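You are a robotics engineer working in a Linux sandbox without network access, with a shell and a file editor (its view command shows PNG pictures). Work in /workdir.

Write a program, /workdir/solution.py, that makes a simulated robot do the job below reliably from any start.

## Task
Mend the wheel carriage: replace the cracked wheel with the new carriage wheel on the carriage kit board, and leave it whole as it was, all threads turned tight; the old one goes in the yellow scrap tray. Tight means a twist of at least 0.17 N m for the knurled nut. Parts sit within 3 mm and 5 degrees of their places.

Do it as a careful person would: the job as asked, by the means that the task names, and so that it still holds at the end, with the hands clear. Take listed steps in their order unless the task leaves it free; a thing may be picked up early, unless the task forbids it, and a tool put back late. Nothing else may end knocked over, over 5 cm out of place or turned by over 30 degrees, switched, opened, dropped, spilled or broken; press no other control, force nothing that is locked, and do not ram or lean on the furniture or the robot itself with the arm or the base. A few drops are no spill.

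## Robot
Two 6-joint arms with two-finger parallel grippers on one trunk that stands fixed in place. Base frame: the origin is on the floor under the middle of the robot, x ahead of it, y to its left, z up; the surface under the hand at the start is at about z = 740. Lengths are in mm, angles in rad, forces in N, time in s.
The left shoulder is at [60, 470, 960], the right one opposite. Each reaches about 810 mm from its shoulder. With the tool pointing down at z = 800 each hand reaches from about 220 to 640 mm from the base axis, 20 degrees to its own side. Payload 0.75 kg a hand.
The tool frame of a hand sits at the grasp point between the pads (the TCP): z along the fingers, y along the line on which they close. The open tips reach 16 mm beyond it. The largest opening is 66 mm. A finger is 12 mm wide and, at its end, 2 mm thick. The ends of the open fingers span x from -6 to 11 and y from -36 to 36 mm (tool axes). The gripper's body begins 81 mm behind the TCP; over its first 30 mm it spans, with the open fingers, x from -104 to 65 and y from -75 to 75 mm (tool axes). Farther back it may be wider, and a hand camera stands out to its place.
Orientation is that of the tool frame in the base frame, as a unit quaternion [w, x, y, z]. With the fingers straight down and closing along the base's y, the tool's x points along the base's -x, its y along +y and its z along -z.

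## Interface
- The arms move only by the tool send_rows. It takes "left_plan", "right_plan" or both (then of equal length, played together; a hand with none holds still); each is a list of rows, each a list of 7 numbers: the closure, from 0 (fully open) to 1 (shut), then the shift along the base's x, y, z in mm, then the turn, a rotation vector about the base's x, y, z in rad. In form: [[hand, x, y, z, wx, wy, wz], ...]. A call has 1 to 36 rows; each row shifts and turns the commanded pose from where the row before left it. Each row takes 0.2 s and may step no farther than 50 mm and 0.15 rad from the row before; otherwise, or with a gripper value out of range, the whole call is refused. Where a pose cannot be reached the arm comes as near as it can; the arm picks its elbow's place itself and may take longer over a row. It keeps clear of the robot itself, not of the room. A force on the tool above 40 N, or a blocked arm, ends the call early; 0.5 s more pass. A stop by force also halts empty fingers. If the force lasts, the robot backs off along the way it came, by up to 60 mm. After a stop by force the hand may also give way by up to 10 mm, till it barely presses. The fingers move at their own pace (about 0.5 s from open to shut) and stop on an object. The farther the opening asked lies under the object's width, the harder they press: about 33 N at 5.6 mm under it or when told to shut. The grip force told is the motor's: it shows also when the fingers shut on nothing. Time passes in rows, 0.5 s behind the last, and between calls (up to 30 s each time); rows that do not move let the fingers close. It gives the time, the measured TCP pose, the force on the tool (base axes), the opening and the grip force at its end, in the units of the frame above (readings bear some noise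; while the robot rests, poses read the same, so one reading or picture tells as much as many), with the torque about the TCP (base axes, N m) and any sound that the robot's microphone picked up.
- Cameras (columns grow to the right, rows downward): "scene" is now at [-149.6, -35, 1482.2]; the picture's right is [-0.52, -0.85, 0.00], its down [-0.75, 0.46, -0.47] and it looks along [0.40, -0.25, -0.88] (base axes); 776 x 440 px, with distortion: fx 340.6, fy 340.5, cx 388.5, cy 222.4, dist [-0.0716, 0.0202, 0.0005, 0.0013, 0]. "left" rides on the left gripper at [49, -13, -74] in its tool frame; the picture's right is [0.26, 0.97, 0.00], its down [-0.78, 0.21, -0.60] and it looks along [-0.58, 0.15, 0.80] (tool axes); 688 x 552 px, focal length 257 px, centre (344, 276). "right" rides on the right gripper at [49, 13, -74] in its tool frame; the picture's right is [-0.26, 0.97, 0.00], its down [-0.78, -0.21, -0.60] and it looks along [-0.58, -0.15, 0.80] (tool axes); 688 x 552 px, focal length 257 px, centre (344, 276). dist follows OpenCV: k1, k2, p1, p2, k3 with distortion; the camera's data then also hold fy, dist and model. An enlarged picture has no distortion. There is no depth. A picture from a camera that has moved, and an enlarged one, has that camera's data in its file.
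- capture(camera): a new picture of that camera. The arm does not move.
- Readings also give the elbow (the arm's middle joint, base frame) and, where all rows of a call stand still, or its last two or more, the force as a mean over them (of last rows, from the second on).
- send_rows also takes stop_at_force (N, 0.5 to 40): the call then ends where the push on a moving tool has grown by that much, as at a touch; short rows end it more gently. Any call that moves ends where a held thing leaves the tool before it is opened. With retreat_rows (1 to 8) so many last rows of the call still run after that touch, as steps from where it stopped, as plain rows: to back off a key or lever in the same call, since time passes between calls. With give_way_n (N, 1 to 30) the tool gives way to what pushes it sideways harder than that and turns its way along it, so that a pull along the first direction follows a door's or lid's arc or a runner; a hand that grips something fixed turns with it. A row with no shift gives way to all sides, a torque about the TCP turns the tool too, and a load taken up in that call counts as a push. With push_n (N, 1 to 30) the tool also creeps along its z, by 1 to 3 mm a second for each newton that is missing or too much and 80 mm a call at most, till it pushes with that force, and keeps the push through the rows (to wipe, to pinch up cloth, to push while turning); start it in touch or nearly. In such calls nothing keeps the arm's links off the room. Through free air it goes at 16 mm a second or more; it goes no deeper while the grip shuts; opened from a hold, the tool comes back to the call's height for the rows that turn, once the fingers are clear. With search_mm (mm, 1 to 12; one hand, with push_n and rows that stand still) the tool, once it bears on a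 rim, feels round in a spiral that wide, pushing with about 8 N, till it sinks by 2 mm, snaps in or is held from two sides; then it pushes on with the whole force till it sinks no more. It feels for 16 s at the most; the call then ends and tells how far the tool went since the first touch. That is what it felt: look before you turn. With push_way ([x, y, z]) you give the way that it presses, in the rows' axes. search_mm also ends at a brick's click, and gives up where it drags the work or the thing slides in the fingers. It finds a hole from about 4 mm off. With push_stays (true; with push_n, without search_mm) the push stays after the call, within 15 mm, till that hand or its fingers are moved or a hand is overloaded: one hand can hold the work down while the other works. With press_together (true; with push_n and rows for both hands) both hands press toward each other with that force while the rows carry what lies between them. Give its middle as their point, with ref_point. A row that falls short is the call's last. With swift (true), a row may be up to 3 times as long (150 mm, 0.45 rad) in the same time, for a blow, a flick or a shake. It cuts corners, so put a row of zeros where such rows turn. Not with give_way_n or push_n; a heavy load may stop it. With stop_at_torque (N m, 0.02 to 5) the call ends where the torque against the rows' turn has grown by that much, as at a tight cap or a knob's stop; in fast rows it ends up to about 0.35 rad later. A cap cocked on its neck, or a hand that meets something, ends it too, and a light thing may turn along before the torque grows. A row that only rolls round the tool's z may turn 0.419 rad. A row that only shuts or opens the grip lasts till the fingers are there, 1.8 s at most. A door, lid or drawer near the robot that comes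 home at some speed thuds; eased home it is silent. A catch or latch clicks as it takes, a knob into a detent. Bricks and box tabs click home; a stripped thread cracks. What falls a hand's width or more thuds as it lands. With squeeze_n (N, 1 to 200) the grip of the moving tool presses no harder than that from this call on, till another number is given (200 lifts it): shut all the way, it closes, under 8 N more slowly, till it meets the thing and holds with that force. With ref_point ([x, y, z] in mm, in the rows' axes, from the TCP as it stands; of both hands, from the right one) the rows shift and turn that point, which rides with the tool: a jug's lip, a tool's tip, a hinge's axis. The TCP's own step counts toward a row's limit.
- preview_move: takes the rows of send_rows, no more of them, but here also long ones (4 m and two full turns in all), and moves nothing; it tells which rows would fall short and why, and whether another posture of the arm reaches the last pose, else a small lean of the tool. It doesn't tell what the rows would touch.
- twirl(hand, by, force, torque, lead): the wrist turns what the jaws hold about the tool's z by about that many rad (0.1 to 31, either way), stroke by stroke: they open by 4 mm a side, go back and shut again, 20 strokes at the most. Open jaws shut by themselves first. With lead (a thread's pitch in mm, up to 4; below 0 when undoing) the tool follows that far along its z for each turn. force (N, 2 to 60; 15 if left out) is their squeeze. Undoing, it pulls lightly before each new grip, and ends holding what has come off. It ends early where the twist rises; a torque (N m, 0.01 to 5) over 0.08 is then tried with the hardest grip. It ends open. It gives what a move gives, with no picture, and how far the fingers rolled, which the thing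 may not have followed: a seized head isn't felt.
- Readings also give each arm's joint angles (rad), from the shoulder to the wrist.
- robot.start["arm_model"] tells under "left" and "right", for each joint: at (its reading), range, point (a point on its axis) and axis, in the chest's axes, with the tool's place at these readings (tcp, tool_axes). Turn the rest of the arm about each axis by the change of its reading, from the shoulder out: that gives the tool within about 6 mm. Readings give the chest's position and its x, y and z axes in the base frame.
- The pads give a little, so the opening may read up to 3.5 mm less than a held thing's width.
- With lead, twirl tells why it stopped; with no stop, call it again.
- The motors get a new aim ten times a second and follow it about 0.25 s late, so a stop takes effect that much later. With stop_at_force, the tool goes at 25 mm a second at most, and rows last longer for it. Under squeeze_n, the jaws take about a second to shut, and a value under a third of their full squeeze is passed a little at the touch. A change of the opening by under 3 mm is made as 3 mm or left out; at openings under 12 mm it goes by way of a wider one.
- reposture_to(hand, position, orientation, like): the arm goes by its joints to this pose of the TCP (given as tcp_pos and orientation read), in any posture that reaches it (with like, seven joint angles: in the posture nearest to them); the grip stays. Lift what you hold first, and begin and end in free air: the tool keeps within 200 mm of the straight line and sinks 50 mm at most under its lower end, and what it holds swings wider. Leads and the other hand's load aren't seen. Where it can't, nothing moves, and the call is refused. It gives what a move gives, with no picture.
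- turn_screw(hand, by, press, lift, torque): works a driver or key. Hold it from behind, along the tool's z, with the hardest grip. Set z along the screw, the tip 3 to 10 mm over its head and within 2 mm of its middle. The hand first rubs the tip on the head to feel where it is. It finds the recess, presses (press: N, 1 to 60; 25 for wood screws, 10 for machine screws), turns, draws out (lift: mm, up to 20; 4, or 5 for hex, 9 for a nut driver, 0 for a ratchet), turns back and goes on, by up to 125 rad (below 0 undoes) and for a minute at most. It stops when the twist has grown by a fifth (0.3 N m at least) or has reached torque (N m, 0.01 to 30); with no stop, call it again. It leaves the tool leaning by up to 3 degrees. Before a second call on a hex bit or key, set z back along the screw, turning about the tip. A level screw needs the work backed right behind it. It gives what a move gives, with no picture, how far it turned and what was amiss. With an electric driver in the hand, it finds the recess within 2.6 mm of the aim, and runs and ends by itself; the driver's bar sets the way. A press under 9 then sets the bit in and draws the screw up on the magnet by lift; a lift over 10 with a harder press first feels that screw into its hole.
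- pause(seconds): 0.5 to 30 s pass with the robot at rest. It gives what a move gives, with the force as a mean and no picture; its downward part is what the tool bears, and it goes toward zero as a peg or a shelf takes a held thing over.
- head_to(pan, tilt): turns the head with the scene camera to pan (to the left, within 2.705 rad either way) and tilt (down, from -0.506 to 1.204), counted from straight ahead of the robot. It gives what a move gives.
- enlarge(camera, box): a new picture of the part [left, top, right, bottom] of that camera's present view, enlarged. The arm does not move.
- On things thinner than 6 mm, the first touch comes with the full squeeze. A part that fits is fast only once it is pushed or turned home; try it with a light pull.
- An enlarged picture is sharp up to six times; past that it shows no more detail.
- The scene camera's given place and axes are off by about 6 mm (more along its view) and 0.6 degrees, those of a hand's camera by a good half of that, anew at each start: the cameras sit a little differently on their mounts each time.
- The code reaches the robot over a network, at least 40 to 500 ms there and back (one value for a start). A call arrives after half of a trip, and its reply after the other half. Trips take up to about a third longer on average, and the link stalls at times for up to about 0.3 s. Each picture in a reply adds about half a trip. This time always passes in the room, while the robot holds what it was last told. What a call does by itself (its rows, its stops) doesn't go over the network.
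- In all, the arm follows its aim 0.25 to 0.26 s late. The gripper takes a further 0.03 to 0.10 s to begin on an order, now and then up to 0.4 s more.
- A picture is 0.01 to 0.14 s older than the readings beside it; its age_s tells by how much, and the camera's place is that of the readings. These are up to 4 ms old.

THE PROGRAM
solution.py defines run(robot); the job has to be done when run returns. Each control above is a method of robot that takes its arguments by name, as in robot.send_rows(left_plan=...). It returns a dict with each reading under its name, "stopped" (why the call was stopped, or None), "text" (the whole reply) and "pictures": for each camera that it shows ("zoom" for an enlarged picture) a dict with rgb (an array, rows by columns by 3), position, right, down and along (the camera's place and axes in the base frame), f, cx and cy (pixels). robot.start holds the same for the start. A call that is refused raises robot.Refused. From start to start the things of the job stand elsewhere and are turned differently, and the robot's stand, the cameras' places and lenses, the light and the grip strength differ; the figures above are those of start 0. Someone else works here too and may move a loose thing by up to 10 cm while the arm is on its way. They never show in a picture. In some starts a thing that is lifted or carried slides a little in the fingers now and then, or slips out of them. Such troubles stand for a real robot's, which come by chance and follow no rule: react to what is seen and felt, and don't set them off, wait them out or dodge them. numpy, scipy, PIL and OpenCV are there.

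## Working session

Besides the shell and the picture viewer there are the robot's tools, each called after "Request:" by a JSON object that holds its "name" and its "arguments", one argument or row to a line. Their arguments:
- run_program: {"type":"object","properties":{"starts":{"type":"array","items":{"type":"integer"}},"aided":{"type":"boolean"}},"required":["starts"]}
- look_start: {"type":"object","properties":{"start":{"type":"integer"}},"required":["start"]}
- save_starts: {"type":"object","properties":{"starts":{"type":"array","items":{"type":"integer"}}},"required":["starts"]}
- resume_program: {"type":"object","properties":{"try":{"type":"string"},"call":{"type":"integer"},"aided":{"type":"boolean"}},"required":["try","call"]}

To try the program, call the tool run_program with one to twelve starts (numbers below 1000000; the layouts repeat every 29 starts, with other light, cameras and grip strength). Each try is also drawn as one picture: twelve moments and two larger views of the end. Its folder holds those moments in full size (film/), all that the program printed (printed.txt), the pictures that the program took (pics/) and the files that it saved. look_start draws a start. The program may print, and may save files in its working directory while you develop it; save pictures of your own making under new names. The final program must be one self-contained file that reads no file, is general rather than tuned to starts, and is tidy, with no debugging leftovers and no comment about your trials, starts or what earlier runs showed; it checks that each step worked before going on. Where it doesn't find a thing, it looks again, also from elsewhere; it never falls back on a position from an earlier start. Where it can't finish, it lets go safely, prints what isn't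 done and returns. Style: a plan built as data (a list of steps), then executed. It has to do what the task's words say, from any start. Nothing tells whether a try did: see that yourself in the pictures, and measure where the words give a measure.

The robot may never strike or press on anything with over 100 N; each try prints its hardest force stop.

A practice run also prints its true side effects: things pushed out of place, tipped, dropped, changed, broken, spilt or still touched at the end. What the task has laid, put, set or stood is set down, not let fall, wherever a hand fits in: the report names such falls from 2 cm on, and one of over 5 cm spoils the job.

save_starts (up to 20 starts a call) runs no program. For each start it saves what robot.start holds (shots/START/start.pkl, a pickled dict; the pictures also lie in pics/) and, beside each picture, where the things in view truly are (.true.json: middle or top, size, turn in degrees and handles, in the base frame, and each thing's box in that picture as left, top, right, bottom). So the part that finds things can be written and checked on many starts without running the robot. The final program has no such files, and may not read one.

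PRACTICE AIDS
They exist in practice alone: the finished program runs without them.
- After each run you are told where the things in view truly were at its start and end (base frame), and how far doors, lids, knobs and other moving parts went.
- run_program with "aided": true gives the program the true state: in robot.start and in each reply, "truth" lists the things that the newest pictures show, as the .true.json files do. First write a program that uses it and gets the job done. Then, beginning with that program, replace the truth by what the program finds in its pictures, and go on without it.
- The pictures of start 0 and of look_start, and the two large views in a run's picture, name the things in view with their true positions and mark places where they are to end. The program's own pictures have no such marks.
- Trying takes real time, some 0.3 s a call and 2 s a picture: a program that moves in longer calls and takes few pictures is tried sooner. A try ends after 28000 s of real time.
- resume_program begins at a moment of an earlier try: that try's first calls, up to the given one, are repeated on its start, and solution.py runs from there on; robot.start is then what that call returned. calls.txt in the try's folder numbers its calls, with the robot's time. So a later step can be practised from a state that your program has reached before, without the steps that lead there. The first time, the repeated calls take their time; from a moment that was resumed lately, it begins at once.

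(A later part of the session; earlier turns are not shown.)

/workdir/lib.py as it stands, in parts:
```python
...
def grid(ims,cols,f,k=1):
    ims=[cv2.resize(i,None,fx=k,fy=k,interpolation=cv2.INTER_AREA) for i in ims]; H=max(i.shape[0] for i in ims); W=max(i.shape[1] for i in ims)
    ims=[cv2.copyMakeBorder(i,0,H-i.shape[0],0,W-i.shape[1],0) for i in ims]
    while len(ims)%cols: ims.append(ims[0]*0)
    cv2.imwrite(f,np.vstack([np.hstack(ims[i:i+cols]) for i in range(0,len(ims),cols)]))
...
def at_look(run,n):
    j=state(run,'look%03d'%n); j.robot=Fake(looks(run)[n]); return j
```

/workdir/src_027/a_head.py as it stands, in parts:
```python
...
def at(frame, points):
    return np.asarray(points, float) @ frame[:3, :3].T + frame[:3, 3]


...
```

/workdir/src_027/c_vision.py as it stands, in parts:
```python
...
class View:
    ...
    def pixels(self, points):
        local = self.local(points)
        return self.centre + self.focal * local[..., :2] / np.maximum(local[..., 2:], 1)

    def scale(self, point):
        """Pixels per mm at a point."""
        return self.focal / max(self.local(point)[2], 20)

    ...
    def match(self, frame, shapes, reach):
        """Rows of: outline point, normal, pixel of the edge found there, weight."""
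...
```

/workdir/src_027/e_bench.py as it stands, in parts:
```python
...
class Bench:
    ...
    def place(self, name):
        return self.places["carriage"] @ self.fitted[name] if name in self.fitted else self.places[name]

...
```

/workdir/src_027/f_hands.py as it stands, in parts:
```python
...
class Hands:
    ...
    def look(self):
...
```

```bash
cd /workdir && cat src/f_hands.py
```

```text
# ---------------------------------------------------------------- looking, taking and putting

HAND_BOX, SCENE_BOX = [124, 30, 564, 383], [218, 125, 558, 318]
HEAD_POSES = [(-0.08, 0.93), (-0.25, 0.98), (0.1, 0.98)]
FIRST_SOUGHT = ["carriage", "tray", "new wheel"]
LOOSE = (20, 20, 10, 0.08, 0.08, 0.3)
LYING = (8, 8, 3, 0.015, 0.015, 0.2)
HELD = (4, 4, 4, 0.03, 0.03, 0.1)
ON_POST = (0.6, 0.6, 2, 0.005, 0.005, 0.1)


def flat(frame):
    return level(frame[:3, 3], yaw_of(frame))


def merit(sighting):
    return sighting.score * sighting.edges


class Hands:
    """The robot at the bench: one arm works at a time, the other is parked."""

    def __init__(self, robot):
        self.robot, self.bench = robot, Bench()
        self.arms = [Arm(robot, side) for side in ("left", "right")]
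        self.arm, self.held, self.grasp, self.askew = None, None, None, False

    def place(self, name):
        return self.arm.tool @ self.grasp if name == self.held else self.bench.place(name)

    def on_carriage(self, name):
        """Where a part is in the frame of the carriage."""
        return at(inverse(self.bench.places["carriage"]), self.place(name)[:3, 3])

    def on_post(self):
        """Whether the held thing is a part with its post through it."""
        name, seats = self.held, self.bench.seats
        return (name in seats and norm((self.on_carriage(name) - seats[name])[:2]) < 12
                and self.on_carriage(name)[2] < PARTS[name].post - 2)

    def nearest(self, name):
        return min(self.arms, key=lambda arm: arm.span(self.place(name)[:3, 3]))

    def park(self, arm):
        if arm.tool[2, 3] < BOARD + 115:
            arm.glide(raised(arm.tool, BOARD + 125 - arm.tool[2, 3]))
        arm.reposture(pointing_down([250, np.sign(arm.shoulder[1]) * 400, 1000], np.pi))

    def use(self, arm):
        if self.arm not in (None, arm):
            self.park(self.arm)
        self.arm = arm
        if not arm.calibrated:
            self.calibrate()

    def overview(self, pan, tilt):
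        self.robot.head_to(pan=pan, tilt=tilt)
        picture = self.robot.enlarge(camera="scene", box=SCENE_BOX)["pictures"]["zoom"]
        axes = turn(turn_of(np.array([picture["right"], picture["down"], picture["along"]]).T))
        return View(picture, pose(picture["position"], axes))

    def survey(self):
        """Park the arms and see from the head where the loose things are."""
        for arm in self.arms:
            self.park(arm)
        bench = self.bench
        for pan, tilt in HEAD_POSES:
            view = self.overview(pan, tilt)
            if "carriage" not in bench.places:
                bench.board, bench.board_half = view.wooden_rectangle(np.array([420, -40, BOARD]))
            loose = list(bench.places) if "new wheel" in {*bench.places, *bench.fitted} else FIRST_SOUGHT
            missing = [name for name in loose if not self.spot(view, name)]
            if not missing:
                return
        if set(missing) - set(bench.places):
            raise Trouble(f"the {missing[0]} is not in sight")

    def spot(self, view, name):
        """Find a thing in the head's picture; a better measured pose that agrees with it is kept."""
        bench, known = self.bench, self.bench.places.get(name)
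        height = known[2, 3] if known is not None else BOARD + PEG_SEAT * (name == "new wheel")
        found = view.search(bench.kind(name), np.r_[bench.board[:2, 3], height], 380, lambda at: bench.apart(name, at))
        away = lambda place: 0 if known is None else norm((place - known)[:2, 3])
        self.robot.say('spot', name, [('%.2f' % s, p[:2, 3].round().tolist()) for s, p in found])
        places = [place for score, place in found if score > max(0.75 * found[0][0], 0.25)]
        if places and (known is None or min(map(away, places)) > 22):
            bench.places[name] = min(places, key=away)
        return bool(places)

    def look(self):
        arm = self.arm
        picture = self.robot.enlarge(camera=arm.side, box=HAND_BOX)["pictures"]["zoom"]
        edges, bodies = finger_shapes(arm.gap)
        if arm.mount is None:
            view = View(picture, MOUNTS[arm.side])
            fits = [view.fit(pose(shift), edges, (5, 5, 5, 0.002, 0.002, 0.002), 6)
                    for shift in [(0, 0, 0), (0, 4, 0), (0, -4, 0), (-3, 0, 5), (3, 0, -5)]]
            arm.mount = inverse(max(fits, key=lambda fit: fit.score).frame) @ MOUNTS[arm.side]
        view = View(picture, arm.tool @ arm.mount)
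        view.hide(arm.tool, bodies)
        self.notes = []
        if self.held:
            fit = self.fit(view, self.held, self.place(self.held), HELD)
            if fit.score > 0.35:
                self.grasp = inverse(arm.tool) @ fit.frame
            self.askew = fit.score <= 0.35
            view.hide(self.place(self.held), PARTS[self.held].kind.shapes if self.held != "carriage" else [])
        return view

    def fit(self, view, name, guess, spread, blank=None):
        shapes = self.bench.kind(name, blank).shapes
        fit = view.fit(guess, shapes, spread, 4)
        if fit.score < 0.6:
            fit = max(fit, view.fit(guess, shapes, 2 * np.array(spread), 9), key=merit)
        self.notes.extend([name, '%.2f/%d' % (fit.score, fit.edges), (fit.frame - guess)[:3, 3], np.degrees(turn_of(fit.frame[:3, :3] @ guess[:3, :3].T)).round(1)])
        return fit

    def measure(self, view, name, guess, spread, blank=None):
        fit = self.fit(view, name, guess, spread, blank)
        if fit.score < 0.35:
            self.robot.say('see FAILED', *self.notes)
            raise Trouble(f"the {name} is not where it should be")
        return fit.frame

    def overhead(self, place):
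        """A pose for looking at a place from above, with the camera on the shoulder's side."""
        arm = self.arm
        spot = arm.shoulder + (place - arm.shoulder) * min(arm.span(place) + 15, 565) / arm.span(place)
        return pointing_down([*spot[:2], BOARD + 125], arm.yaw_for(place))

    def pick_out(self, view, name, spread):
        """The best sighting of a thing within a hand's width of where it was."""
        bench, kind, place = self.bench, self.bench.kind(name), self.bench.places[name]
        guesses = [flat(place)]
        score, guess = view.search(kind, place[:3, 3], 105, lambda at: bench.apart(name, at))[0]
        if score > 0.3:
            guesses += [raised(guess, z) for z in (-spread[2] / 2, spread[2] / 2)]
            drop, eye = bench.ground(name, guess[:3, 3]) - guess[2, 3], guess[:3, 3] - view.frame[:3, 3]
            guesses += [pose(eye * drop / eye[2]) @ guess] * int(abs(drop) > 3)
        turns = (0, np.pi) if oblong(name) else (0,)
        fits = [view.fit(guess @ level((0, 0, 0), yaw), kind.shapes, spread, 6) for guess in guesses for yaw in turns]
        best = max(fits, key=merit)
        self.robot.say('pick', name, '%.2f' % score, np.array([f.score for f in fits]), best.edges, best.frame[:3, 3], 'moved', (best.frame - place)[:3, 3], 'yaw %.1f' % np.degrees(yaw_of(best.frame)))
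        if best.score < 0.5 or best.edges < 30:
            raise Trouble(f"the {name} is not where it was")
        return best.frame

    def calibrate(self):
        """Correct the arm's readings by two sightings of a thing that stands level on the board."""
        arm, bench, tools, frames = self.arm, self.bench, [], []
        name = min(("carriage", "tray"), key=lambda name: max(arm.span(self.place(name)[:3, 3]), 650))
        for side in (-40, 40):
            place = self.place(name)[:3, 3]
            self.travel(self.overhead(place + np.cross([0, 0, side / arm.span(place)], place - arm.shoulder)))
            frames.append(self.pick_out(self.look(), name, LOOSE))
            tools.append(arm.tool[:3, 3])
            bench.places[name] = level([*frames[-1][:2, 3], BOARD], yaw_of(frames[-1]))
        tilt = turn(np.cross(np.mean(frames, axis=0)[:3, 2], [0, 0, 1]))
        offsets = [tilt @ (frame[:3, 3] - tool) for frame, tool in zip(frames, tools)]
        moved, seen = complex(*(tools[1] - tools[0])[:2]), complex(*(offsets[0] - offsets[1])[:2])
        spin = np.angle(moved / seen) if abs(moved - seen) < 15 else 0.0
        place = tools[1] + turn([0, 0, spin]) @ offsets[1]
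        arm.skew = turn([0, 0, spin]) @ tilt @ arm.skew
        arm.shift[2] += BOARD - place[2]
        arm.calibrated = True
        bench.places[name] = level([*place[:2], BOARD], yaw_of(frames[1]) + spin)
        self.robot.say('calibrate', arm.side, name, np.degrees(turn_of(arm.skew)), arm.shift, abs(moved), abs(seen), place, np.degrees(yaw_of(frames[1]) + spin), self.robot.tr('plate'))

    def find(self, name, stand=None):
        """Look for a thing from overhead or from the pose that stand gives, and follow it if it was moved."""
        whole = "carriage" if name in self.bench.fitted else name
        for _ in range(3):
            before = self.bench.places[whole]
            self.travel(stand() if stand else self.overhead(self.place(name)[:3, 3]))
            view = self.look()
            self.bench.places[whole] = flat(self.pick_out(view, whole, LYING))
            if norm((self.bench.places[whole] - before)[:2, 3]) < 25:
                break
        return view

    def see(self, name=None):
        """Measure from nearby how the held thing sits in the fingers, and where another is."""
        view, bench = self.look(), self.bench
        if name in bench.fitted:
            blank = None if name in ("cover", "cracked wheel") else name
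            carriage = bench.places["carriage"] = self.measure(view, "carriage", flat(bench.places["carriage"]), LYING, blank)
            if blank:
                guess = carriage @ pose((*bench.seats[name][:2], bench.fitted[name][2, 3]))
                bench.fitted[name] = inverse(carriage) @ self.measure(view, name, guess, ON_POST)
            self.notes += ['local', bench.fitted[name][:3, 3]]
        elif name:
            bench.places[name] = self.measure(view, name, flat(bench.places[name]), LYING)
            if self.held: self.notes += ['local', self.on_carriage(self.held)]
        self.robot.say('see', *self.notes)

    def travel(self, goal):
        """Go over what stands on the way, to goal or as far above it as that takes."""
        arm, below = self.arm, TIP + (PARTS[self.held].tips if self.held else 0)
        if self.held and oblong(self.held):
            swept = np.linspace(*(at(tool @ self.grasp, footprint(self.held)) for tool in (arm.tool, goal)), 20)
        else:
            swept = np.linspace(arm.tool[:3, 3], goal[:3, 3], 20)[:, None] + ring(15, 0, count=8)
        height = BOARD + self.bench.tallest(swept, self.held) + 8 + below
        if arm.tool[2, 3] < height - 3:
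            arm.glide(raised(arm.tool, height - arm.tool[2, 3]))
        if arm.adrift:
            arm.glide(raised(arm.tool, 20))
            arm.reposture(arm.tool)
        arm.glide(raised(goal, max(0, height - goal[2, 3])))

    def grip_pose(self, name, roll=0.0):
        """The tool's pose for gripping a thing; a round one is gripped with the last joint at roll."""
        arm, place = self.arm, self.place(name)
        yaw = arm.yaw_for(place[:3, 3], roll)
        if oblong(name):
            yaw += wrap(2 * (yaw_of(place) - yaw)) / 2
        return arm.stance(at(place, [0, 0, PARTS[name].tips]), yaw)

    def close_in(self, name, roll=0.0):
        """Bring the open fingers round a thing."""
        arm = self.arm
        arm.opening = PARTS[name].width + 11
        self.find(name)
        above = lambda: raised(self.grip_pose(name, roll), 22)
        self.travel(above())
        arm.reach(above(), 2.0)
        self.see(name)
        if norm((above() - arm.tool)[:2, 3]) > 2:
            arm.reach(above(), 1.5)
        arm.reach(self.grip_pose(name, roll), 1.2, pace=8)
        self.centre_on(name, roll)

    def centre_on(self, name, roll):
        self.see(name)
        goal = self.grip_pose(name, roll)
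        miss = (goal - self.arm.tool)[:3, 3]
        if tilt_of(self.arm.tool @ inverse(goal)) > 0.018:
            self.robot.say('straighten')
            self.arm.reach(goal, 1.2, pace=8)
        elif norm(miss) > 1.2:
            self.arm.nudge(miss)

    def pinch(self, name):
        self.grasp = inverse(self.arm.tool) @ self.place(name)
        self.grasp[1, 3] = 0
        self.arm.grip(0)
        self.robot.say('pinch', name, self.arm.gap, self.grasp[:3, 3])
        if not -4 < self.arm.gap - PARTS[name].width < 2:
            raise Trouble(f"the fingers did not close on the {name}")
        self.held, self.arm.held_gap = name, self.arm.gap
        self.bench.fitted.pop(name, None)
        self.bench.places.pop(name, None)

    def release(self):
        """Open the fingers and note where the thing stays."""
        name, bench = self.held, self.bench
        if self.on_post():
            bench.fitted[name] = pose((*bench.seats[name][:2], self.on_carriage(name)[2]))
        else:
            bench.places[name] = flat(self.place(name))
        if name == "cover" and name in bench.fitted:
            bench.fitted[name] = pose(bench.seats[name])
        self.held = None
        self.arm.grip(PARTS[name].width + 11)

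    def lift(self):
        """Lift the held thing off its post or off the board."""
        height = self.place(self.held)[2, 3] - BOARD
        self.arm.nudge(np.array([0, 0, PARTS[self.held].post + 6 - height if height > 6 else 10]), free=False)
        self.see()

    def take(self, name, roll=0.0):
        self.close_in(name, roll)
        self.pinch(name)
        self.lift()

    def hand_for(self, place, roll=0.0):
        """The tool's pose that brings the held thing to place."""
        arm = self.arm
        if oblong(self.held):
            return place @ inverse(self.grasp)
        axes = arm.stance(place[:3, 3], arm.yaw_for(place[:3, 3], roll))[:3, :3]
        if tilt_of(self.grasp) > 0.08 and arm.span(place[:3, 3]) < FULL_REACH:
            axes = turn(np.cross(axes @ self.grasp[:3, 2], [0, 0, 1])) @ axes
        return pose(place[:3, 3] - axes @ self.grasp[:3, 3], axes)

    def lower(self, height):
        """Go down till the held thing's foot bears on something at this height."""
        for _ in range(5):
            above = self.place(self.held)[2, 3] - height
            if above > 0.5:
                self.arm.nudge(np.array([0, 0, -min(above + 1.5, 10)]), free=False)
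            if above - (self.place(self.held)[2, 3] - height) < 1:
                break

    def put(self, place):
        """Set the held thing down."""
        arm, name = self.arm, self.held
        self.travel(raised(self.hand_for(place), 8))
        self.see()
        arm.reach(raised(self.hand_for(place), 7), 2.5)
        self.lower(place[2, 3])
        self.robot.say('put', name, (self.place(name) - place)[:3, 3], arm.force)
        self.release()
        self.bench.places[name][2, 3] = place[2, 3]
        arm.nudge(np.array([0, 0, 20.0]))

    def start_on(self, roll):
        """Bring the held part over its post and feel it onto the tip; tell whether it has gone on."""
        arm, bench, name = self.arm, self.bench, self.held
        post, hiding = PARTS[name].post, oblong(name)

        def target(z, aside=0.0):
            return bench.places["carriage"] @ pose(np.r_[bench.seats[name][:2], z] + [0, aside, 0])

        sightings = []
        for aside in (-35, 35) if hiding else (0,):
            self.find("carriage", lambda: self.hand_for(target(STUD_TOP + 8, aside), roll))
            sightings.append(bench.places["carriage"])
        if norm((sightings[0] - sightings[-1])[:3, 3]) < 5:
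            bench.places["carriage"] = flat(np.mean(sightings, axis=0))
        self.travel(self.hand_for(target(post + 5), roll))
        arm.reach(self.hand_for(target(post + 5), roll), 1.5)
        for _ in range(10):
            self.see(None if hiding else "carriage")
            if self.askew:
                raise Trouble(f"the {name} sits askew in the fingers")
            miss, above = (target(post + 3) - self.place(name))[:3, 3], self.on_carriage(name)[2] - post
            spin = wrap(yaw_of(target(0)) - yaw_of(self.place(name))) * hiding
            self.robot.say('miss', miss, '%.2f' % np.degrees(spin), 'above %.1f' % above, 'tilt %.1f' % np.degrees(tilt_of(self.place(name))))
            if above < -2.5:
                return True
            if above > 0 and norm(miss[:2]) + 48 * abs(spin) > 1.0:
                arm.nudge(miss, spin, free=False)
                continue
            if above > 1:
                arm.nudge(np.r_[miss[:2], -above], spin, free=False)
            arm.press(5)
        return False

    def slip_on(self, height, roll=0.0):
        """Lower the held part over its post till it rests at this height on the carriage."""
        name = self.held
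        for _ in range(3):
            if self.start_on(roll):
                self.lower(self.bench.places["carriage"][2, 3] + height)
                self.arm.press(4)
                self.arm.press(0)
                self.robot.say('lowered', self.on_carriage(name), self.arm.force)
                self.see("carriage")
                if abs(self.on_carriage(name)[2] - height) < 2.5:
                    return
            self.lift()
        raise Trouble(f"the {name} does not go on")
```

```bash
cd /workdir && cat src/g_job.py dev.py mk.py
```

```text
# ---------------------------------------------------------------- the job

STROKE, WRENCH, NUT_FREE, TIGHT = 2.85, 0.47, 39.0, 0.2
HANDLES = [(*stud, 0) for stud in STUDS]


class Job(Hands):
    """The steps of the job; each may be begun again from wherever it broke off."""

    home = worker = None

    def draw_near(self):
        """Choose the arm for the work and move the carriage to where it reaches both nuts with ease."""
        bench = self.bench
        self.use(self.worker or self.nearest("carriage"))
        self.find("carriage")
        place = bench.places["carriage"]
        able = [arm for arm in self.arms if arm is self.arm or arm.span(place[:3, 3]) < FULL_REACH]
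        spots = {arm: bench.free_spot("carriage", place, [arm], EASY_REACH, HANDLES) for arm in able}
        if self.worker is None:
            self.home = place
            self.worker = min(able, key=lambda arm: spots[arm][0] + 50 * (arm is not self.nearest("new wheel")))
        self.use(self.worker)
        self.robot.say('worker', self.worker.side, spots[self.worker][0], self.home[:3, 3], spots[self.worker][1][:3, 3])
        if spots[self.worker][0] > 15:
            self.take("carriage")
            self.put(spots[self.worker][1])
            self.see("carriage")

    def set_aside(self):
        name, aside = self.held, pose((0, np.sign(self.arm.shoulder[1]) * 60, 0))
        turns = (0, -0.4, 0.4, -0.8, 0.8) if oblong(name) else (0,)
        self.put(self.bench.free_spot(name, aside @ self.place(name), [self.arm], EASY_REACH + 10, turns=turns)[1])
        self.see(name)

    def wrench(self, way, **options):
        """Turn the held nut a little and slowly, with the carriage pressed on the board so that it stays."""
        arm = self.arm
        arm.press(6)
        stopped = arm.roll(arm.aim[5] + way * WRENCH, 0.06, **options)["stopped"]
        self.robot.say('wrenched', '%.2f' % arm.joints[5], arm.force, arm.torque, options, bool(stopped))
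        return bool(stopped)

    def stroke(self, way, warily=False):
        """Turn the held nut as far as the wrist goes; tell whether it stuck."""
        arm = self.arm
        arm.press(7 if warily else 3)
        stopped = arm.roll(way * STROKE, 0.16 if warily else 0.41, stop_at_torque=0.12)["stopped"]
        self.robot.say('rolled', '%.2f' % arm.joints[5], arm.force, arm.torque)
        return bool(stopped)

    def regrip(self, way):
        arm, name = self.arm, self.held
        arm.press(0)
        self.release()
        if arm.adrift:
            self.close_in(name, -way * STROKE)
        else:
            arm.roll(-way * STROKE)
            self.centre_on(name, -way * STROKE)
        self.robot.say(self.robot.tr('plate', 'nut'))

    def comes_off(self, name):
        """Pull lightly on the held nut, and tell whether it has left its thread."""
        arm = self.arm
        arm.press(0)
        start = arm.tool[2, 3]
        for _ in range(3):
            if arm.tool[2, 3] < start + 5:
                arm.nudge(np.array([0, 0, 7.0]), free=False)
        self.see("carriage")
        if self.on_carriage(name)[2] > NUT_FREE + 2.5:
            return True
        self.lower(self.place(name)[2, 3] + start - arm.tool[2, 3])
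        return False

    def take_off_nut(self, name):
        self.use(self.worker)
        if name not in self.bench.fitted:
            return self.find(name)
        self.close_in(name, STROKE)
        stuck = True
        for stroke in range(16):
            height = self.on_carriage(name)[2]
            self.pinch(name)
            if stuck and height < NUT_SEAT + 2.5:
                self.wrench(-1)
            stuck = self.stroke(-1)
            if (height > NUT_FREE - 0.9 or stroke >= 6) and self.comes_off(name):
                self.lift()
                return self.set_aside()
            self.regrip(-1)
        raise Trouble(f"the {name} does not come off")

    def take_off_cover(self):
        self.use(self.worker)
        if "cover" not in self.bench.fitted:
            return self.find("cover")
        self.take("cover")
        self.set_aside()

    def single_out_wheel(self):
        """Tell the cracked wheel from the sound ones by its pale, chipped tyre."""
        bench = self.bench
        self.use(self.worker)
        view = self.find("carriage")
        tyres = [at(bench.places["carriage"], ring(10.3, WHEEL_SEAT + 11, pin)) for pin in PINS]
        darkness = colour_classes(view.sample(view.pixels(tyres)))["dark"].mean(axis=1)
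        self.robot.say('dark', darkness)
        if np.diff(np.sort(darkness))[0] < 0.2:
            raise Trouble("no wheel looks cracked")
        bench.seats["cracked wheel"] = bench.seats["new wheel"] = (*PINS[np.argmin(darkness)], WHEEL_SEAT)
        bench.fitted["cracked wheel"] = pose(bench.seats["cracked wheel"])

    def pass_to(self, arm):
        """Get the held wheel into that arm's fingers, by way of the board."""
        name = self.held
        if arm is not self.arm:
            self.put(self.bench.free_spot(name, self.place(name), self.arms, FULL_REACH - 8)[1])
            self.use(arm)
            self.take(name)

    def arm_for(self, name, reach):
        return self.worker if self.worker.span(self.place(name)[:3, 3]) < reach else self.nearest(name)

    def scrap_wheel(self):
        name, bench = "cracked wheel", self.bench

        def floor():
            tray = bench.places["tray"][:3, 3]
            return pose(tray + (self.arm.shoulder - tray) * [1, 1, 0] * 8 / self.arm.span(tray) + [0, 0, TRAY_FLOOR])

        if bench.gap("tray", self.place(name)[:3, 3]) > 0:
            self.use(self.arm_for(name, FULL_REACH))
            self.take(name)
            self.pass_to(self.arm_for("tray", FULL_REACH + 70))
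            self.find("tray", lambda: self.hand_for(raised(floor(), 36)))
            self.put(floor())
        view = self.find("tray")
        score, place = view.search(IN_TRAY, floor()[:3, 3], 55, lambda at: bench.gap("tray", at) < -8)[0]
        self.robot.say('in tray', score, (place - bench.places[name])[:3, 3])
        if score < 0.3:
            raise Trouble("the cracked wheel is not in the tray")
        del bench.places[name]

    def fit_part(self, name, height):
        if name not in self.bench.fitted:
            self.use(self.arm_for(name, FULL_REACH))
            self.take(name)
            self.pass_to(self.worker)
            self.slip_on(height)
            self.release()
            self.arm.nudge(np.array([0, 0, 22.0]))
        else:
            self.use(self.worker)
            self.find(name)
        self.see(name)

    def put_on_nut(self, name):
        self.use(self.worker)
        if name in self.bench.fitted:
            self.close_in(name, -STROKE)
            self.pinch(name)
        else:
            self.take(name)
            self.slip_on(NUT_FREE, -STROKE)
        for stroke in range(14):
            stuck = self.stroke(1, warily=stroke >= 6 or self.on_carriage(name)[2] < NUT_SEAT + 2)
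            self.regrip(1)
            if stuck and self.on_carriage(name)[2] < NUT_SEAT + 2:
                return
            self.pinch(name)
        raise Trouble(f"the {name} does not run down")

    def tighten(self, name):
        """Turn a nut till the fingers slip on it, then prove the twist that it bears."""
        self.use(self.worker)
        if norm((self.arm.tool - self.grip_pose(name))[:3, 3]) > 5:
            self.close_in(name, -STROKE)
        for _ in range(4):
            for _ in range(2):
                self.pinch(name)
                self.wrench(1)
                self.regrip(1)
            self.pinch(name)
            if self.wrench(1, stop_at_torque=TIGHT):
                self.arm.press(0)
                return self.release()
            self.regrip(1)
        raise Trouble(f"the {name} does not bear {TIGHT} N m")

    def put_back(self):
        """Stand the carriage where it stood."""
        bench = self.bench
        self.use(self.worker)
        self.find("carriage")
        moved = inverse(self.home) @ bench.places["carriage"]
        if norm(moved[:2, 3]) > 12 or abs(yaw_of(moved)) > 0.15:
            self.take("carriage")
            self.put(self.home)
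            self.see("carriage")

    def check_and_leave(self):
        self.use(self.worker)
        self.find("carriage")
        self.arm.grip(FULL_GAP)
        for name in NUTS:
            self.see(name)
        self.park(self.arm)

    def let_go(self):
        """Free the hand of what it holds."""
        name, arm = self.held, self.arm
        if arm.gap < 5 or self.on_post():
            self.release()
            if name in self.bench.places:
                self.bench.places[name][2, 3] = BOARD
        else:
            self.lift()
            self.set_aside()

    def recover(self):
        if self.held:
            self.let_go()
        self.survey()


PLAN = [("survey the board", Job.survey),
        ("bring the carriage within reach", Job.draw_near),
        ("take off the first nut", Job.take_off_nut, "first nut"),
        ("take off the second nut", Job.take_off_nut, "second nut"),
        ("take off the cover", Job.take_off_cover),
        ("single out the cracked wheel", Job.single_out_wheel),
        ("put the cracked wheel in the scrap tray", Job.scrap_wheel),
        ("fit the new wheel", Job.fit_part, "new wheel", WHEEL_SEAT),
        ("put the cover back", Job.fit_part, "cover", COVER_SEAT),
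        ("put the first nut back", Job.put_on_nut, "first nut"),
        ("tighten the first nut", Job.tighten, "first nut"),
        ("put the second nut back", Job.put_on_nut, "second nut"),
        ("tighten the second nut", Job.tighten, "second nut"),
        ("stand the carriage where it stood", Job.put_back),
        ("look the work over and take the hands away", Job.check_and_leave)]


import pickle, time, base64, traceback
np.set_printoptions(precision=2,suppress=True,linewidth=220)
class Spy:
    def __init__(s,robot,n=0):
        s._r=robot; s.start=robot.start; s.Refused=robot.Refused; s.log=[]; s.n=n; s.last=robot.start; s.things=[]; s.f=open('dev.txt','w'); s.note(robot.start); s.job=None
    def note(s,r):
        if 'truth' in r: s.things=r['truth']
    def tr(s,*names): return ' '.join('%s%s y%s t%s'%(t['name'][-9:],[int(x) for x in t['centre']],t.get('yaw'),t.get('tilt')) for t in s.things if 'centre' in t and any(n in t['name'] for n in names))
    def say(s,*a):
        print(s.n,'t%.0f'%s.last['time_s'],*a,file=s.f,flush=True)
    def __getattr__(s,name):
        def call(**k):
            if name=='enlarge' and s.job: s.keep('look%03d'%(s.n+1))
            r=getattr(s._r,name)(**k); s.n+=1; s.note(r)
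            if 'left_tcp_pos' in r: s.last=r
            e={a:b for a,b in r.items() if a!='pictures'}; e.update(call=name,n=s.n,args=k); s.log.append(e)
            keys=('time_s','left_','right_','left joints','right joints','chest','head')
            x=' | '.join(l for l in r['text'].split('\n') if l.strip() and not l.startswith(keys))
            if x and name not in('enlarge','capture'): s.say('   TXT',name,x[:400])
            return r
        return call
    def keep(s,tag):
        j=s.job; idx=lambda v:('ARM',j.arms.index(v)) if isinstance(v,Arm) else v
        st={'n':s.n,'job':{k:idx(v) for k,v in vars(j).items() if k not in('robot','arms','bench')},'bench':vars(j.bench),'arms':[{k:v for k,v in vars(a).items() if k!='robot'} for a in j.arms]}
        s.__dict__.setdefault('states',{})[tag]=pickle.dumps(st)
    def save(s): pickle.dump(s.log,open('log.pkl','wb')); pickle.dump(s.__dict__.get('states',{}),open('states.pkl','wb'))
def revive(blob,robot):
    st=pickle.loads(blob); j=object.__new__(Job); j.robot=robot; j.bench=Bench(); vars(j.bench).update(st['bench']); j.arms=[]
    for d in st['arms']:
        a=object.__new__(Arm); vars(a).update(d); a.robot=robot; j.arms.append(a)
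    for k,v in st['job'].items(): setattr(j,k,j.arms[v[1]] if isinstance(v,tuple) and v[:1]==('ARM',) else v)
    for a in j.arms: a.__dict__.setdefault('calibrated',a.mount is not None); a.__dict__.setdefault('adrift',False); a.__dict__.setdefault('held_gap',None)
    j.__dict__.setdefault('askew',False)
    return j,st['n']
TRIES=3; STATE=None; FIRST=0; LAST=99
def extra(job): pass
def run(robot):
    robot=Spy(robot)
    if STATE: job,robot.n=revive(base64.b64decode(STATE),robot)
    else: job=Job(robot)
    robot.job=job
    try:
        for i,(title,action,*args) in list(enumerate(PLAN))[FIRST:LAST]:
            robot.keep('step%d'%i); robot.say('=== step',i,title)
            for attempt in range(TRIES):
                try:
                    if attempt: job.recover()
                    action(job,*args); break
                except (Trouble,robot.Refused) as e:
                    robot.say('TROUBLE',e); print(robot.n,'TROUBLE',title,e); robot.keep('trouble%d'%robot.n)
            else: return
        robot.keep('end'); robot.say('=== end'); extra(job)
    except Exception: robot.say('EXC',traceback.format_exc()[-700:]); print('EXC',traceback.format_exc()[-200:])
    finally: robot.save()
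# python3 mk.py [extra.py] [run tag [first [last]]]
import sys,glob,pickle,base64
a=sys.argv[1:]; s=''.join(open(f).read() for f in sorted(glob.glob('src/*.py')))+open('dev.py').read()
while a and a[0].endswith('.py'): s+=open(a.pop(0)).read()
if a:
    d=sorted(glob.glob('runs/'+a[0]+'*'),key=len)[0]; b=pickle.load(open(d+'/states.pkl','rb'))[a[1]]
    first=int(a[2]) if len(a)>2 else int(a[1][4:]); s+='\nSTATE=%r; FIRST=%d; LAST=%d\n'%(base64.b64encode(b),first,int(a[3]) if len(a)>3 else 99); print(d,'resume at call',pickle.loads(b)['n'])
open('solution.py','w').write(s); compile(s,'s','exec')
```

```bash
cd /workdir && cat lib.py ed.py t7.py t4.py sm.sh hs.py sh.sh; ls runs | tail -30
```

```text
import glob,json,pickle,time
for f in sorted(glob.glob('/workdir/src/*.py')): exec(compile(open(f).read(),f,'exec'))
np.set_printoptions(precision=2,suppress=True,linewidth=220)
def pic(f):
    p=json.load(open(f[:-4]+'.json')); p['rgb']=cv2.imread(f)[...,::-1].copy(); return p
def camera_of(p): return pose(p['position'],turn(turn_of(np.array([p['right'],p['down'],p['along']]).T)))
def draw(view,frame,shapes,im=None):
    if im is None: im=np.clip(view.image[...,::-1],0,255).astype(np.uint8).copy()
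    m=view.match(frame,shapes,3)
    if len(m):
        uv=view.pixels(at(frame,m[:,:3])); r=((uv-m[:,5:7])*m[:,3:5]).sum(1)
        for u,e,w in zip(uv,r,m[:,7]): cv2.circle(im,tuple(np.round(u).astype(int)),1,(0,255,0) if abs(e)<1.5 and w>.2 else (255,0,255),-1)
    return im
def grid(ims,cols,f,k=1):
    ims=[cv2.resize(i,None,fx=k,fy=k,interpolation=cv2.INTER_AREA) for i in ims]; H=max(i.shape[0] for i in ims); W=max(i.shape[1] for i in ims)
    ims=[cv2.copyMakeBorder(i,0,H-i.shape[0],0,W-i.shape[1],0) for i in ims]
    while len(ims)%cols: ims.append(ims[0]*0)
    cv2.imwrite(f,np.vstack([np.hstack(ims[i:i+cols]) for i in range(0,len(ims),cols)]))
def truth(s,name,k=0):
    for c in('scene','right','left'):
        t=[t for t in json.load(open(f'/workdir/shots/{s%29}/pics/000_{c}.true.json'))['things'] if t['name']==name and 'centre' in t and (name!='carriage wheel' or t['centre'][2]<769)]
        if t: return t[k]
def state(run,tag):
    d=sorted(glob.glob(f'/workdir/runs/{run}*'),key=len)[0]; st=pickle.loads(pickle.load(open(d+'/states.pkl','rb'))[tag]); j=object.__new__(Job); j.bench=Bench(); vars(j.bench).update(st['bench']); j.arms=[]
    for x in st['arms']:
        a=object.__new__(Arm); vars(a).update(x); j.arms.append(a)
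    for k,v in st['job'].items(): setattr(j,k,j.arms[v[1]] if isinstance(v,tuple) and v[:1]==('ARM',) else v)
    return j
def looks(run):
    """call number -> picture file"""
    d=sorted(glob.glob(f'/workdir/runs/{run}*'),key=len)[0]; tags=sorted((t for t in pickle.load(open(d+'/states.pkl','rb')) if t.startswith('look')),key=lambda t:int(t[4:]))
    fs=sorted(glob.glob(d+'/pics/*_zoom.png'),key=lambda f:int(f.split('/')[-1].split('_')[0])); return {int(t[4:]):f for t,f in zip(tags[::-1],fs[::-1])}
class Fake:
    def __init__(s,f): s.f=f
    def enlarge(s,**k): return {'pictures':{'zoom':pic(s.f)}}
    def say(s,*a): print(*a)
def at_look(run,n):
    j=state(run,'look%03d'%n); j.robot=Fake(looks(run)[n]); return j
def sub(f,a,b):
    s=open(f).read(); assert a in s,(f,a); open(f,'w').write(s.replace(a,b))
def between(f,a,b,new):
    s=open(f).read(); i=s.index(a); j=s.index(b,i) if b else len(s); open(f,'w').write(s[:i]+new+s[j:])
A,B,C,D,E,F,G=['/workdir/src/'+x for x in('a_head.py','b_arm.py','c_vision.py','d_parts.py','e_bench.py','f_hands.py','g_job.py')]
from lib import *
ims=[]
def crop(v,fr,shapes,k=26):
    c=v.pixels(at(fr,[0,0,8])); s=v.scale(fr[:3,3])*k; M=np.array([[150/s,0,150-c[0]*150/s],[0,150/s,150-c[1]*150/s]])
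    raw=cv2.warpAffine(np.clip(v.image[...,::-1],0,255).astype(np.uint8),M,(300,300),flags=cv2.INTER_CUBIC); m=v.match(fr,shapes,3); im=raw.copy()
    if len(m):
        uv=v.pixels(at(fr,m[:,:3])); r=((uv-m[:,5:7])*m[:,3:5]).sum(1)
        for u,e,w in zip(uv,r,m[:,7]): cv2.circle(im,tuple(np.round(M@[*u,1]).astype(int)),1,(0,255,0) if abs(e)<1.5 and w>.2 else (255,0,255),-1)
    return im
if __name__=='__main__':
  for r,n in [('025_start1',228),('027_start3',226),('027_start5',242),('027_start9',228),('027_start6',219)]:
    j=at_look(r,n); j.robot.say=lambda*a:0; v=j.look(); v.hidden[:]=0; v.hide(j.arm.tool,finger_shapes(j.arm.gap)[1]); ims.append(crop(v,j.place('cracked wheel'),CRACKED.shapes))
  for r,n in [('027_start6',231),('027_start6',238)]:
    j=at_look(r,n); j.robot.say=lambda*a:0; v=j.look(); g=v.search(CRACKED,j.place('cracked wheel')[:3,3],105)[0][1]; ims.append(crop(v,v.fit(g,CRACKED.shapes,LYING,6).frame,CRACKED.shapes))
  for r in ['027_start9','027_start5','027_start3']:
    n=[int(l.split()[0]) for l in open(f'runs/{r}/dev.txt') if ' see cracked' in l and 'carriage' not in l]; L=[int(l.split()[0]) for l in open(f'runs/{r}/dev.txt') if 'pick cracked' in l]; n=[x for x in n if x>L[0]][0]
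    j=at_look(r,n); j.robot.say=lambda*a:0; v=j.look(); f=v.fit(j.place('cracked wheel'),CRACKED.shapes,LYING,4); ims.append(crop(v,f.frame,CRACKED.shapes))
  grid(ims,5,'v/a.png')
from lib import *
import sys
for d in sorted(glob.glob('runs/0*')):
    if int(d[5:8])<int(sys.argv[1]) or not glob.glob(d+'/pics/*_zoom.png'): continue
    f=sorted(glob.glob(d+'/pics/*_zoom.png'),key=lambda f:int(f.split('/')[-1].split('_')[0]))[0]; p=pic(f)
    if p['position'][2]<1300: continue
    j=object.__new__(Job); j.bench=b=Bench(); out=[]
    class R: say=staticmethod(lambda *a: out.append(' '.join(x[0] for x in a[2][:2])))
    j.robot=R; v=View(p,camera_of(p)); b.board,b.board_half=v.wooden_rectangle(np.array([420,-40,BOARD]))
    ok=[j.spot(v,n) for n in FIRST_SOUGHT]; s=int(d.split('start')[1])
    print(d,ok,out,[norm(b.places[n][:2,3]-truth(s,t)['centre'][:2]).round() for n,t in zip(FIRST_SOUGHT,('carriage plate','scrap tray','carriage wheel')) if n in b.places],b.board_half)
#!/bin/bash
# sm.sh RUNNO : troubles and stops of each start
for d in runs/$1_start*; do echo "== $d $(tail -1 $d/dev.txt | cut -c1-40)"; grep -E "TROUBLE|EXC|FAILED|TXT" $d/dev.txt | grep -v "torque grew" | sed 's/the commanded pose is now the measured one//; s/  */ /g' | cut -c1-${2:-150} | head -${3:-8}; done
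# hs.py RUNNO : health summary per start
import sys,glob,pickle,re,numpy as np
for d in sorted(glob.glob(f'runs/{sys.argv[1]}_start*')):
    L=open(d+'/dev.txt').read().split('\n'); log=pickle.load(open(d+'/log.pkl','rb'))
    F=[(round(float(np.linalg.norm(e[s+'_wrist_force']))),e['n']) for e in log if e['call']=='send_rows' for s in('left','right') if s+'_plan' in e['args']]
    sc={}
    for l in L:
        if ' see ' in l and 'FAILED' not in l:
            for k,a,b in re.findall(r'(nut|cover|cracked|new wheel|carriage)(?: wheel)? (\d\.\d\d)/(\d+)',l): sc.setdefault(k[:4],[]).append(float(a))
    pk={}
    for l in L:
        m=re.search(r'pick (\D+) [\d.]+ \[([^\]]*)\]',l)
        if m: pk.setdefault(m.group(1)[-3:] if 'nut' in m.group(1) else m.group(1)[:4],[]).append(max(map(float,m.group(2).split())))
    miss=[]; c=0
    for l in L:
        if ' miss ' in l: c+=1
        if ' lowered ' in l: miss.append(c); c=0
    yaws=[(int(l.split()[0]),float(m.group(1))) for l in L for m in [re.search(r'age plate\[[^\]]*\] y(\S+)',l)] if m]
    jumps=[(b[0],int(b[1]-a[1])) for a,b in zip(yaws,yaws[1:]) if abs(b[1]-a[1])>4]
    w=''.join('S' if l.endswith('True') else 'x' if 'stop_at' in l else '.' for l in L if 'wrenched' in l)
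    print(d[9:],re.search(r'worker (\w+)','\n'.join(L)).group(1),'F',max(F),'see',{k:min(v) for k,v in sc.items()},'pick',{k:min(v) for k,v in pk.items()},'miss',miss,'spin',jumps,w,'str',sum('straighten' in l for l in L))
#!/bin/bash
# sh.sh run from to [width] : shortened dev.txt between call numbers
d=$(ls -d runs/$1* | awk '{print length, $0}' | sort -n | head -1 | cut -d' ' -f2)
awk -v a=${2:-0} -v b=${3:-99999} '$1+0>=a && $1+0<=b && $2 ~ /^t/' $d/dev.txt | grep -E "${5:-.}" | sed 's/first nut/n1/g; s/second nut/n2/g; s/carriage/C/g; s/cracked wheel/ow/g; s/new wheel/nw/g; s/urled nut/N/g; s/age plate/P/g; s/  */ /g; s/\[ /[/g; s/ \]/]/g; s/ t[0-9]* / /' | cut -c1-${4:-200}
017_start13
018_start13
019_start13
020_start0
020_start1
020_start16
020_start17
021_start0
021_start1
021_start16
021_start17
022_start0
023_start0
024_start1
024_start13
024_start16
024_start17
025_start1
025_start13
025_start16
025_start17
026_start16
027_start2
027_start3
027_start4
027_start5
027_start6
027_start7
027_start8
027_start9
```

```bash
cd /workdir && cat > t8.py <<'EOF'
from t7 import *
def raw(v,fr,k=20):
    c=v.pixels(at(fr,[0,0,8])); s=v.scale(fr[:3,3])*k; M=np.array([[150/s,0,150-c[0]*150/s],[0,150/s,150-c[1]*150/s]])
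    return cv2.warpAffine(np.clip(v.image[...,::-1],0,255).astype(np.uint8),M,(300,300),flags=cv2.INTER_CUBIC)
import re
cases=[]
for d in sorted(glob.glob('runs/02[57]_start*')):
    r=d[5:]
    for l in open(d+'/dev.txt'):
        if re.match(r'\d+ t\d+ (pick cracked|see cracked)',l): cases.append((r,int(l.split()[0]),l.strip()[:150]))
if __name__=='__main__':
    print(len(cases))
    for c in cases: print(c)
EOF
python3 t8.py | cut -c1-190
```

```text
60
('025_start1', 198, '198 t370 see cracked wheel 0.74/72 [ 0.44 -0.18 -0.72] [ 0.  -0.2  0.4]')
('025_start1', 201, '201 t375 see cracked wheel 0.72/70 [ 0.22 -0.15 -0.64] [ 0.2 -0.   0. ]')
('025_start1', 213, '213 t400 pick cracked wheel 0.40 [0.94 0.49 0.48] 66 [399.17 -15.37 752.49] moved [ 3.27 -3.26  0.49] yaw -125.5')
('025_start1', 217, '217 t406 see cracked wheel 0.50/57 [-0.3  -0.05 -0.99] [-0.   0.   0.9]')
('025_start1', 224, '224 t418 see cracked wheel 0.41/52 [ 1.38 -0.4  -1.86] [-0.2  0.1 -4.8]')
('025_start1', 228, '228 t424 see cracked wheel 0.69/75 [-1.84 -2.41  7.87] [ 1.5 -0.8 -0.7]')
('025_start1', 233, '233 t432 see cracked wheel 0.68/74 [ 0.02  0.01 -0.01] [ 0.1 -0.   0.1]')
('025_start13', 224, '224 t437 see cracked wheel 0.46/45 [-2.21  1.53  2.47] [-0.9 -1.  -1.1]')
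('025_start13', 229, '229 t445 see cracked wheel 0.43/40 [ 1.28 -1.97 -2.38] [-2.  -2.   0.7]')
('025_start16', 203, '203 t368 see cracked wheel 0.62/63 [ 0.   -0.11  0.06] [-0.1 -0.3 -0.7]')
('025_start16', 208, '208 t376 see cracked wheel 0.82/84 [ 0.05  0.01 -0.14] [-0.  -0.  -0.4]')
('025_start17', 230, '230 t403 see cracked wheel 0.62/60 [0.11 0.06 0.  ] [ 0.1 -0.2 -0.2]')
('025_start17', 235, '235 t410 see cracked wheel 0.77/74 [ 2.14 -0.4   0.09] [ 0.  -0.3 -0.1]')
('027_start2', 216, '216 t406 see cracked wheel 0.66/61 [ 0.06 -0.22  0.06] [ 0.1 -0.4  0.1]')
('027_start2', 221, '221 t414 see cracked wheel 0.80/74 [ 0.18  0.1  -0.36] [-0.1 -0.1  0.2]')
('027_start3', 226, '226 t380 see cracked wheel 0.47/45 [-3.93  3.85  4.67] [-0.   1.2 -0.3]')
('027_start3', 229, '229 t384 see cracked wheel 0.47/44 [ 0.95 -1.19 -2.67] [ 0.7 -0.1  0.4]')
('027_start3', 242, '242 t407 pick cracked wheel 0.44 [0.95 0.93 0.95] 72 [314.74  22.   752.62] moved [ 1.29 -1.82  0.62] yaw 5.8')
('027_start3', 245, '245 t411 see cracked wheel 0.72/79 [ 0.59 -0.66 -0.56] [0.1 0.  1. ]')
('027_start3', 247, '247 t413 see cracked wheel 0.71/90 [ 0.26 -0.35 -0.6 ] [ 0.1 -0.1 -0.3]')
('027_start3', 251, '251 t418 see cracked wheel 0.66/69 [ 0.   -0.08  0.45] [ 0.3 -0.3  0.1]')
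('027_start3', 256, '256 t426 see cracked wheel 0.65/68 [-0.03 -0.09  0.21] [-0.  -0.2 -0.1]')
('027_start4', 230, '230 t451 see cracked wheel 0.52/50 [-2.69  2.12  4.14] [-0.3 -0.2 -0.2]')
('027_start4', 233, '233 t457 see cracked wheel 0.45/43 [ 0.19 -2.12 -2.62] [0.1 0.1 0. ]')
('027_start4', 246, '246 t485 pick cracked wheel 0.42 [0.94 0.99 0.92] 70 [352.03 -44.98 749.71] moved [ 1.14 -3.52 -2.29] yaw -3.5')
('027_start4', 249, '249 t490 see cracked wheel 0.67/68 [ 2.82 -1.65  1.05] [0.  0.  0.2]')
('027_start4', 256, '256 t501 see cracked wheel 0.71/83 [ 0.73 -0.52  0.59] [0.1 0.1 0.5]')
('027_start4', 259, '259 t506 see cracked wheel 0.67/63 [-0.1  -0.55 -0.15] [0.3 0.  0.3]')
('027_start4', 264, '264 t513 see cracked wheel 0.74/69 [-0.05 -0.03  0.15] [ 0.1 -0.1  0.2]')
('027_start5', 210, '210 t379 see cracked wheel 0.63/58 [ 0.7  -0.12 -1.42] [ 0.2  0.1 -0.2]')
('027_start5', 213, '213 t384 see cracked wheel 0.66/60 [ 0.75 -1.06 -2.54] [ 0.2  0.3 -0.2]')
('027_start5', 225, '225 t407 pick cracked wheel 0.43 [0.9  0.91 0.87] 63 [388.65   3.45 749.95] moved [-2.94  1.04 -2.05] yaw -0.2')
('027_start5', 228, '228 t412 see cracked wheel 0.51/60 [-0.59 -0.89 -2.67] [ 0.  -0.2 -4.8]')
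('027_start5', 235, '235 t423 see cracked wheel 0.39/52 [ 1.69  1.88 -1.76] [-0.5 -0.1  5.9]')
('027_start5', 239, '239 t429 see cracked wheel 0.33/37 [ 1.77 -0.54 -2.79] [-1.7  0.7 -0.2]')
('027_start5', 244, '244 t436 see cracked wheel 0.60/67 [-0.27 -0.2   0.57] [-0.  -0.1 -0.2]')
('027_start6', 216, '216 t358 see cracked wheel 0.75/66 [ 0.67 -0.36 -1.55] [ 0.1  0.1 -0.3]')
('027_start6', 219, '219 t362 see cracked wheel 0.63/55 [ 1.15 -0.83 -3.  ] [ 0.4  0.3 -0.2]')
('027_start6', 231, '231 t384 pick cracked wheel 0.45 [0.14 0.43 0.42] 28 [381.56   6.32 750.02] moved [  6.86 -13.12  -1.98] yaw 0.2')
('027_start6', 238, '238 t395 pick cracked wheel 0.44 [0.96 0.39 0.35] 65 [376.36  18.44 751.16] moved [ 1.66 -1.01 -0.84] yaw -123.4')
('027_start6', 241, '241 t399 see cracked wheel 0.77/76 [-1.82  1.65  0.04] [-0.  -0.1 -0.7]')
('027_start6', 244, '244 t403 see cracked wheel 0.76/85 [ 0.05 -0.25 -0.21] [-0.1 -0.1 -1.1]')
('027_start6', 248, '248 t408 see cracked wheel 0.45/39 [-2.23  1.15  1.66] [-0.2 -0.2 -0.2]')
('027_start6', 250, '250 t409 see cracked wheel 0.55/48 [-0.05 -0.46 -0.13] [-0.8 -0.4 -0.2]')
('027_start6', 259, '259 t428 pick cracked wheel 0.44 [0.17 0.41 0.77] 51 [378.11   3.6  752.97] moved [  5.65 -16.47   0.97] yaw -0.2')
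('027_start6', 262, '262 t432 see cracked wheel 0.70/76 [-2.61  1.24 -0.68] [-0.  -0.1  0.7]')
('027_start6', 267, '267 t439 see cracked wheel 0.67/82 [-0.39  0.46 -0.27] [ 0.1 -0.2  0.8]')
('027_start6', 271, '271 t443 see cracked wheel 0.70/71 [-0.2  -0.04  0.32] [ 0.3 -0.3 -0.6]')
('027_start6', 276, '276 t450 see cracked wheel 0.71/70 [ 0.13  0.13 -0.36] [ 0.1  0.1 -0.3]')
('027_start7', 229, '229 t392 see cracked wheel 0.69/61 [-0.32 -0.2   0.74] [-0.1  0.1 -0.4]')
('027_start7', 234, '234 t398 see cracked wheel 0.72/64 [-0.05 -0.12  0.36] [ 0.2 -0.2 -0. ]')
('027_start8', 194, '194 t374 see cracked wheel 0.64/61 [-0.27 -0.43  0.62] [ 0.  -0.4 -0.4]')
('027_start8', 199, '199 t382 see cracked wheel 0.82/77 [ 0.06  0.02 -0.17] [ 0.1 -0.1  0.1]')
('027_start9', 228, '228 t410 see cracked wheel 0.44/44 [-3.28  2.5   4.05] [0.1 0.3 0.5]')
('027_start9', 231, '231 t414 see cracked wheel 0.39/38 [ 2.16 -2.77 -5.52] [-0.7 -1.4 -0.8]')
('027_start9', 243, '243 t437 pick cracked wheel 0.44 [0.75 0.73 0.66] 50 [323.71  43.02 751.4 ] moved [ 2.08 -0.9  -0.6 ] yaw -104.9')
('027_start9', 247, '247 t443 see cracked wheel 0.72/76 [ 0.48  2.74 -0.62] [-0. -0. -1.]')
('027_start9', 250, '250 t447 see cracked wheel 0.68/84 [ 0.61  0.8  -0.37] [-0.  -0.1  2.8]')
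('027_start9', 254, '254 t452 see cracked wheel 0.69/69 [-0.38 -0.82  0.5 ] [-0.2  0.1  0.2]')
('027_start9', 259, '259 t460 see cracked wheel 0.67/67 [ 2.18  0.53 -1.43] [-0.2  0.3  0.3]')
```

```bash
cd /workdir && cat > t9.py <<'EOF'
from t8 import *
ims=[]; data=[]
for r,n,l in cases:
    j=at_look(r,n); j.robot.say=lambda*a:0; held=j.held=='cracked wheel'; g=j.place('cracked wheel'); j.held=None; v=j.look()
    data.append((r,n,held,'pick' in l,g,v,j))
    v.image=v.image.astype(np.float32)
sel=[d for d in data if d[3]]+[d for d in data if d[2]][::5]+[d for d in data if not d[2] and not d[3]][::3]
grid([raw(d[5],d[4],24) for d in sel[:20]],5,'v/a.png',0.9)
for d in data: d[6].robot=None
pickle.dump([(d[0],d[1],d[2],d[3],d[4],vars(d[5])) for d in data],open('crack.pkl','wb'))
EOF
python3 t9.py
```

```text
(no output)
```

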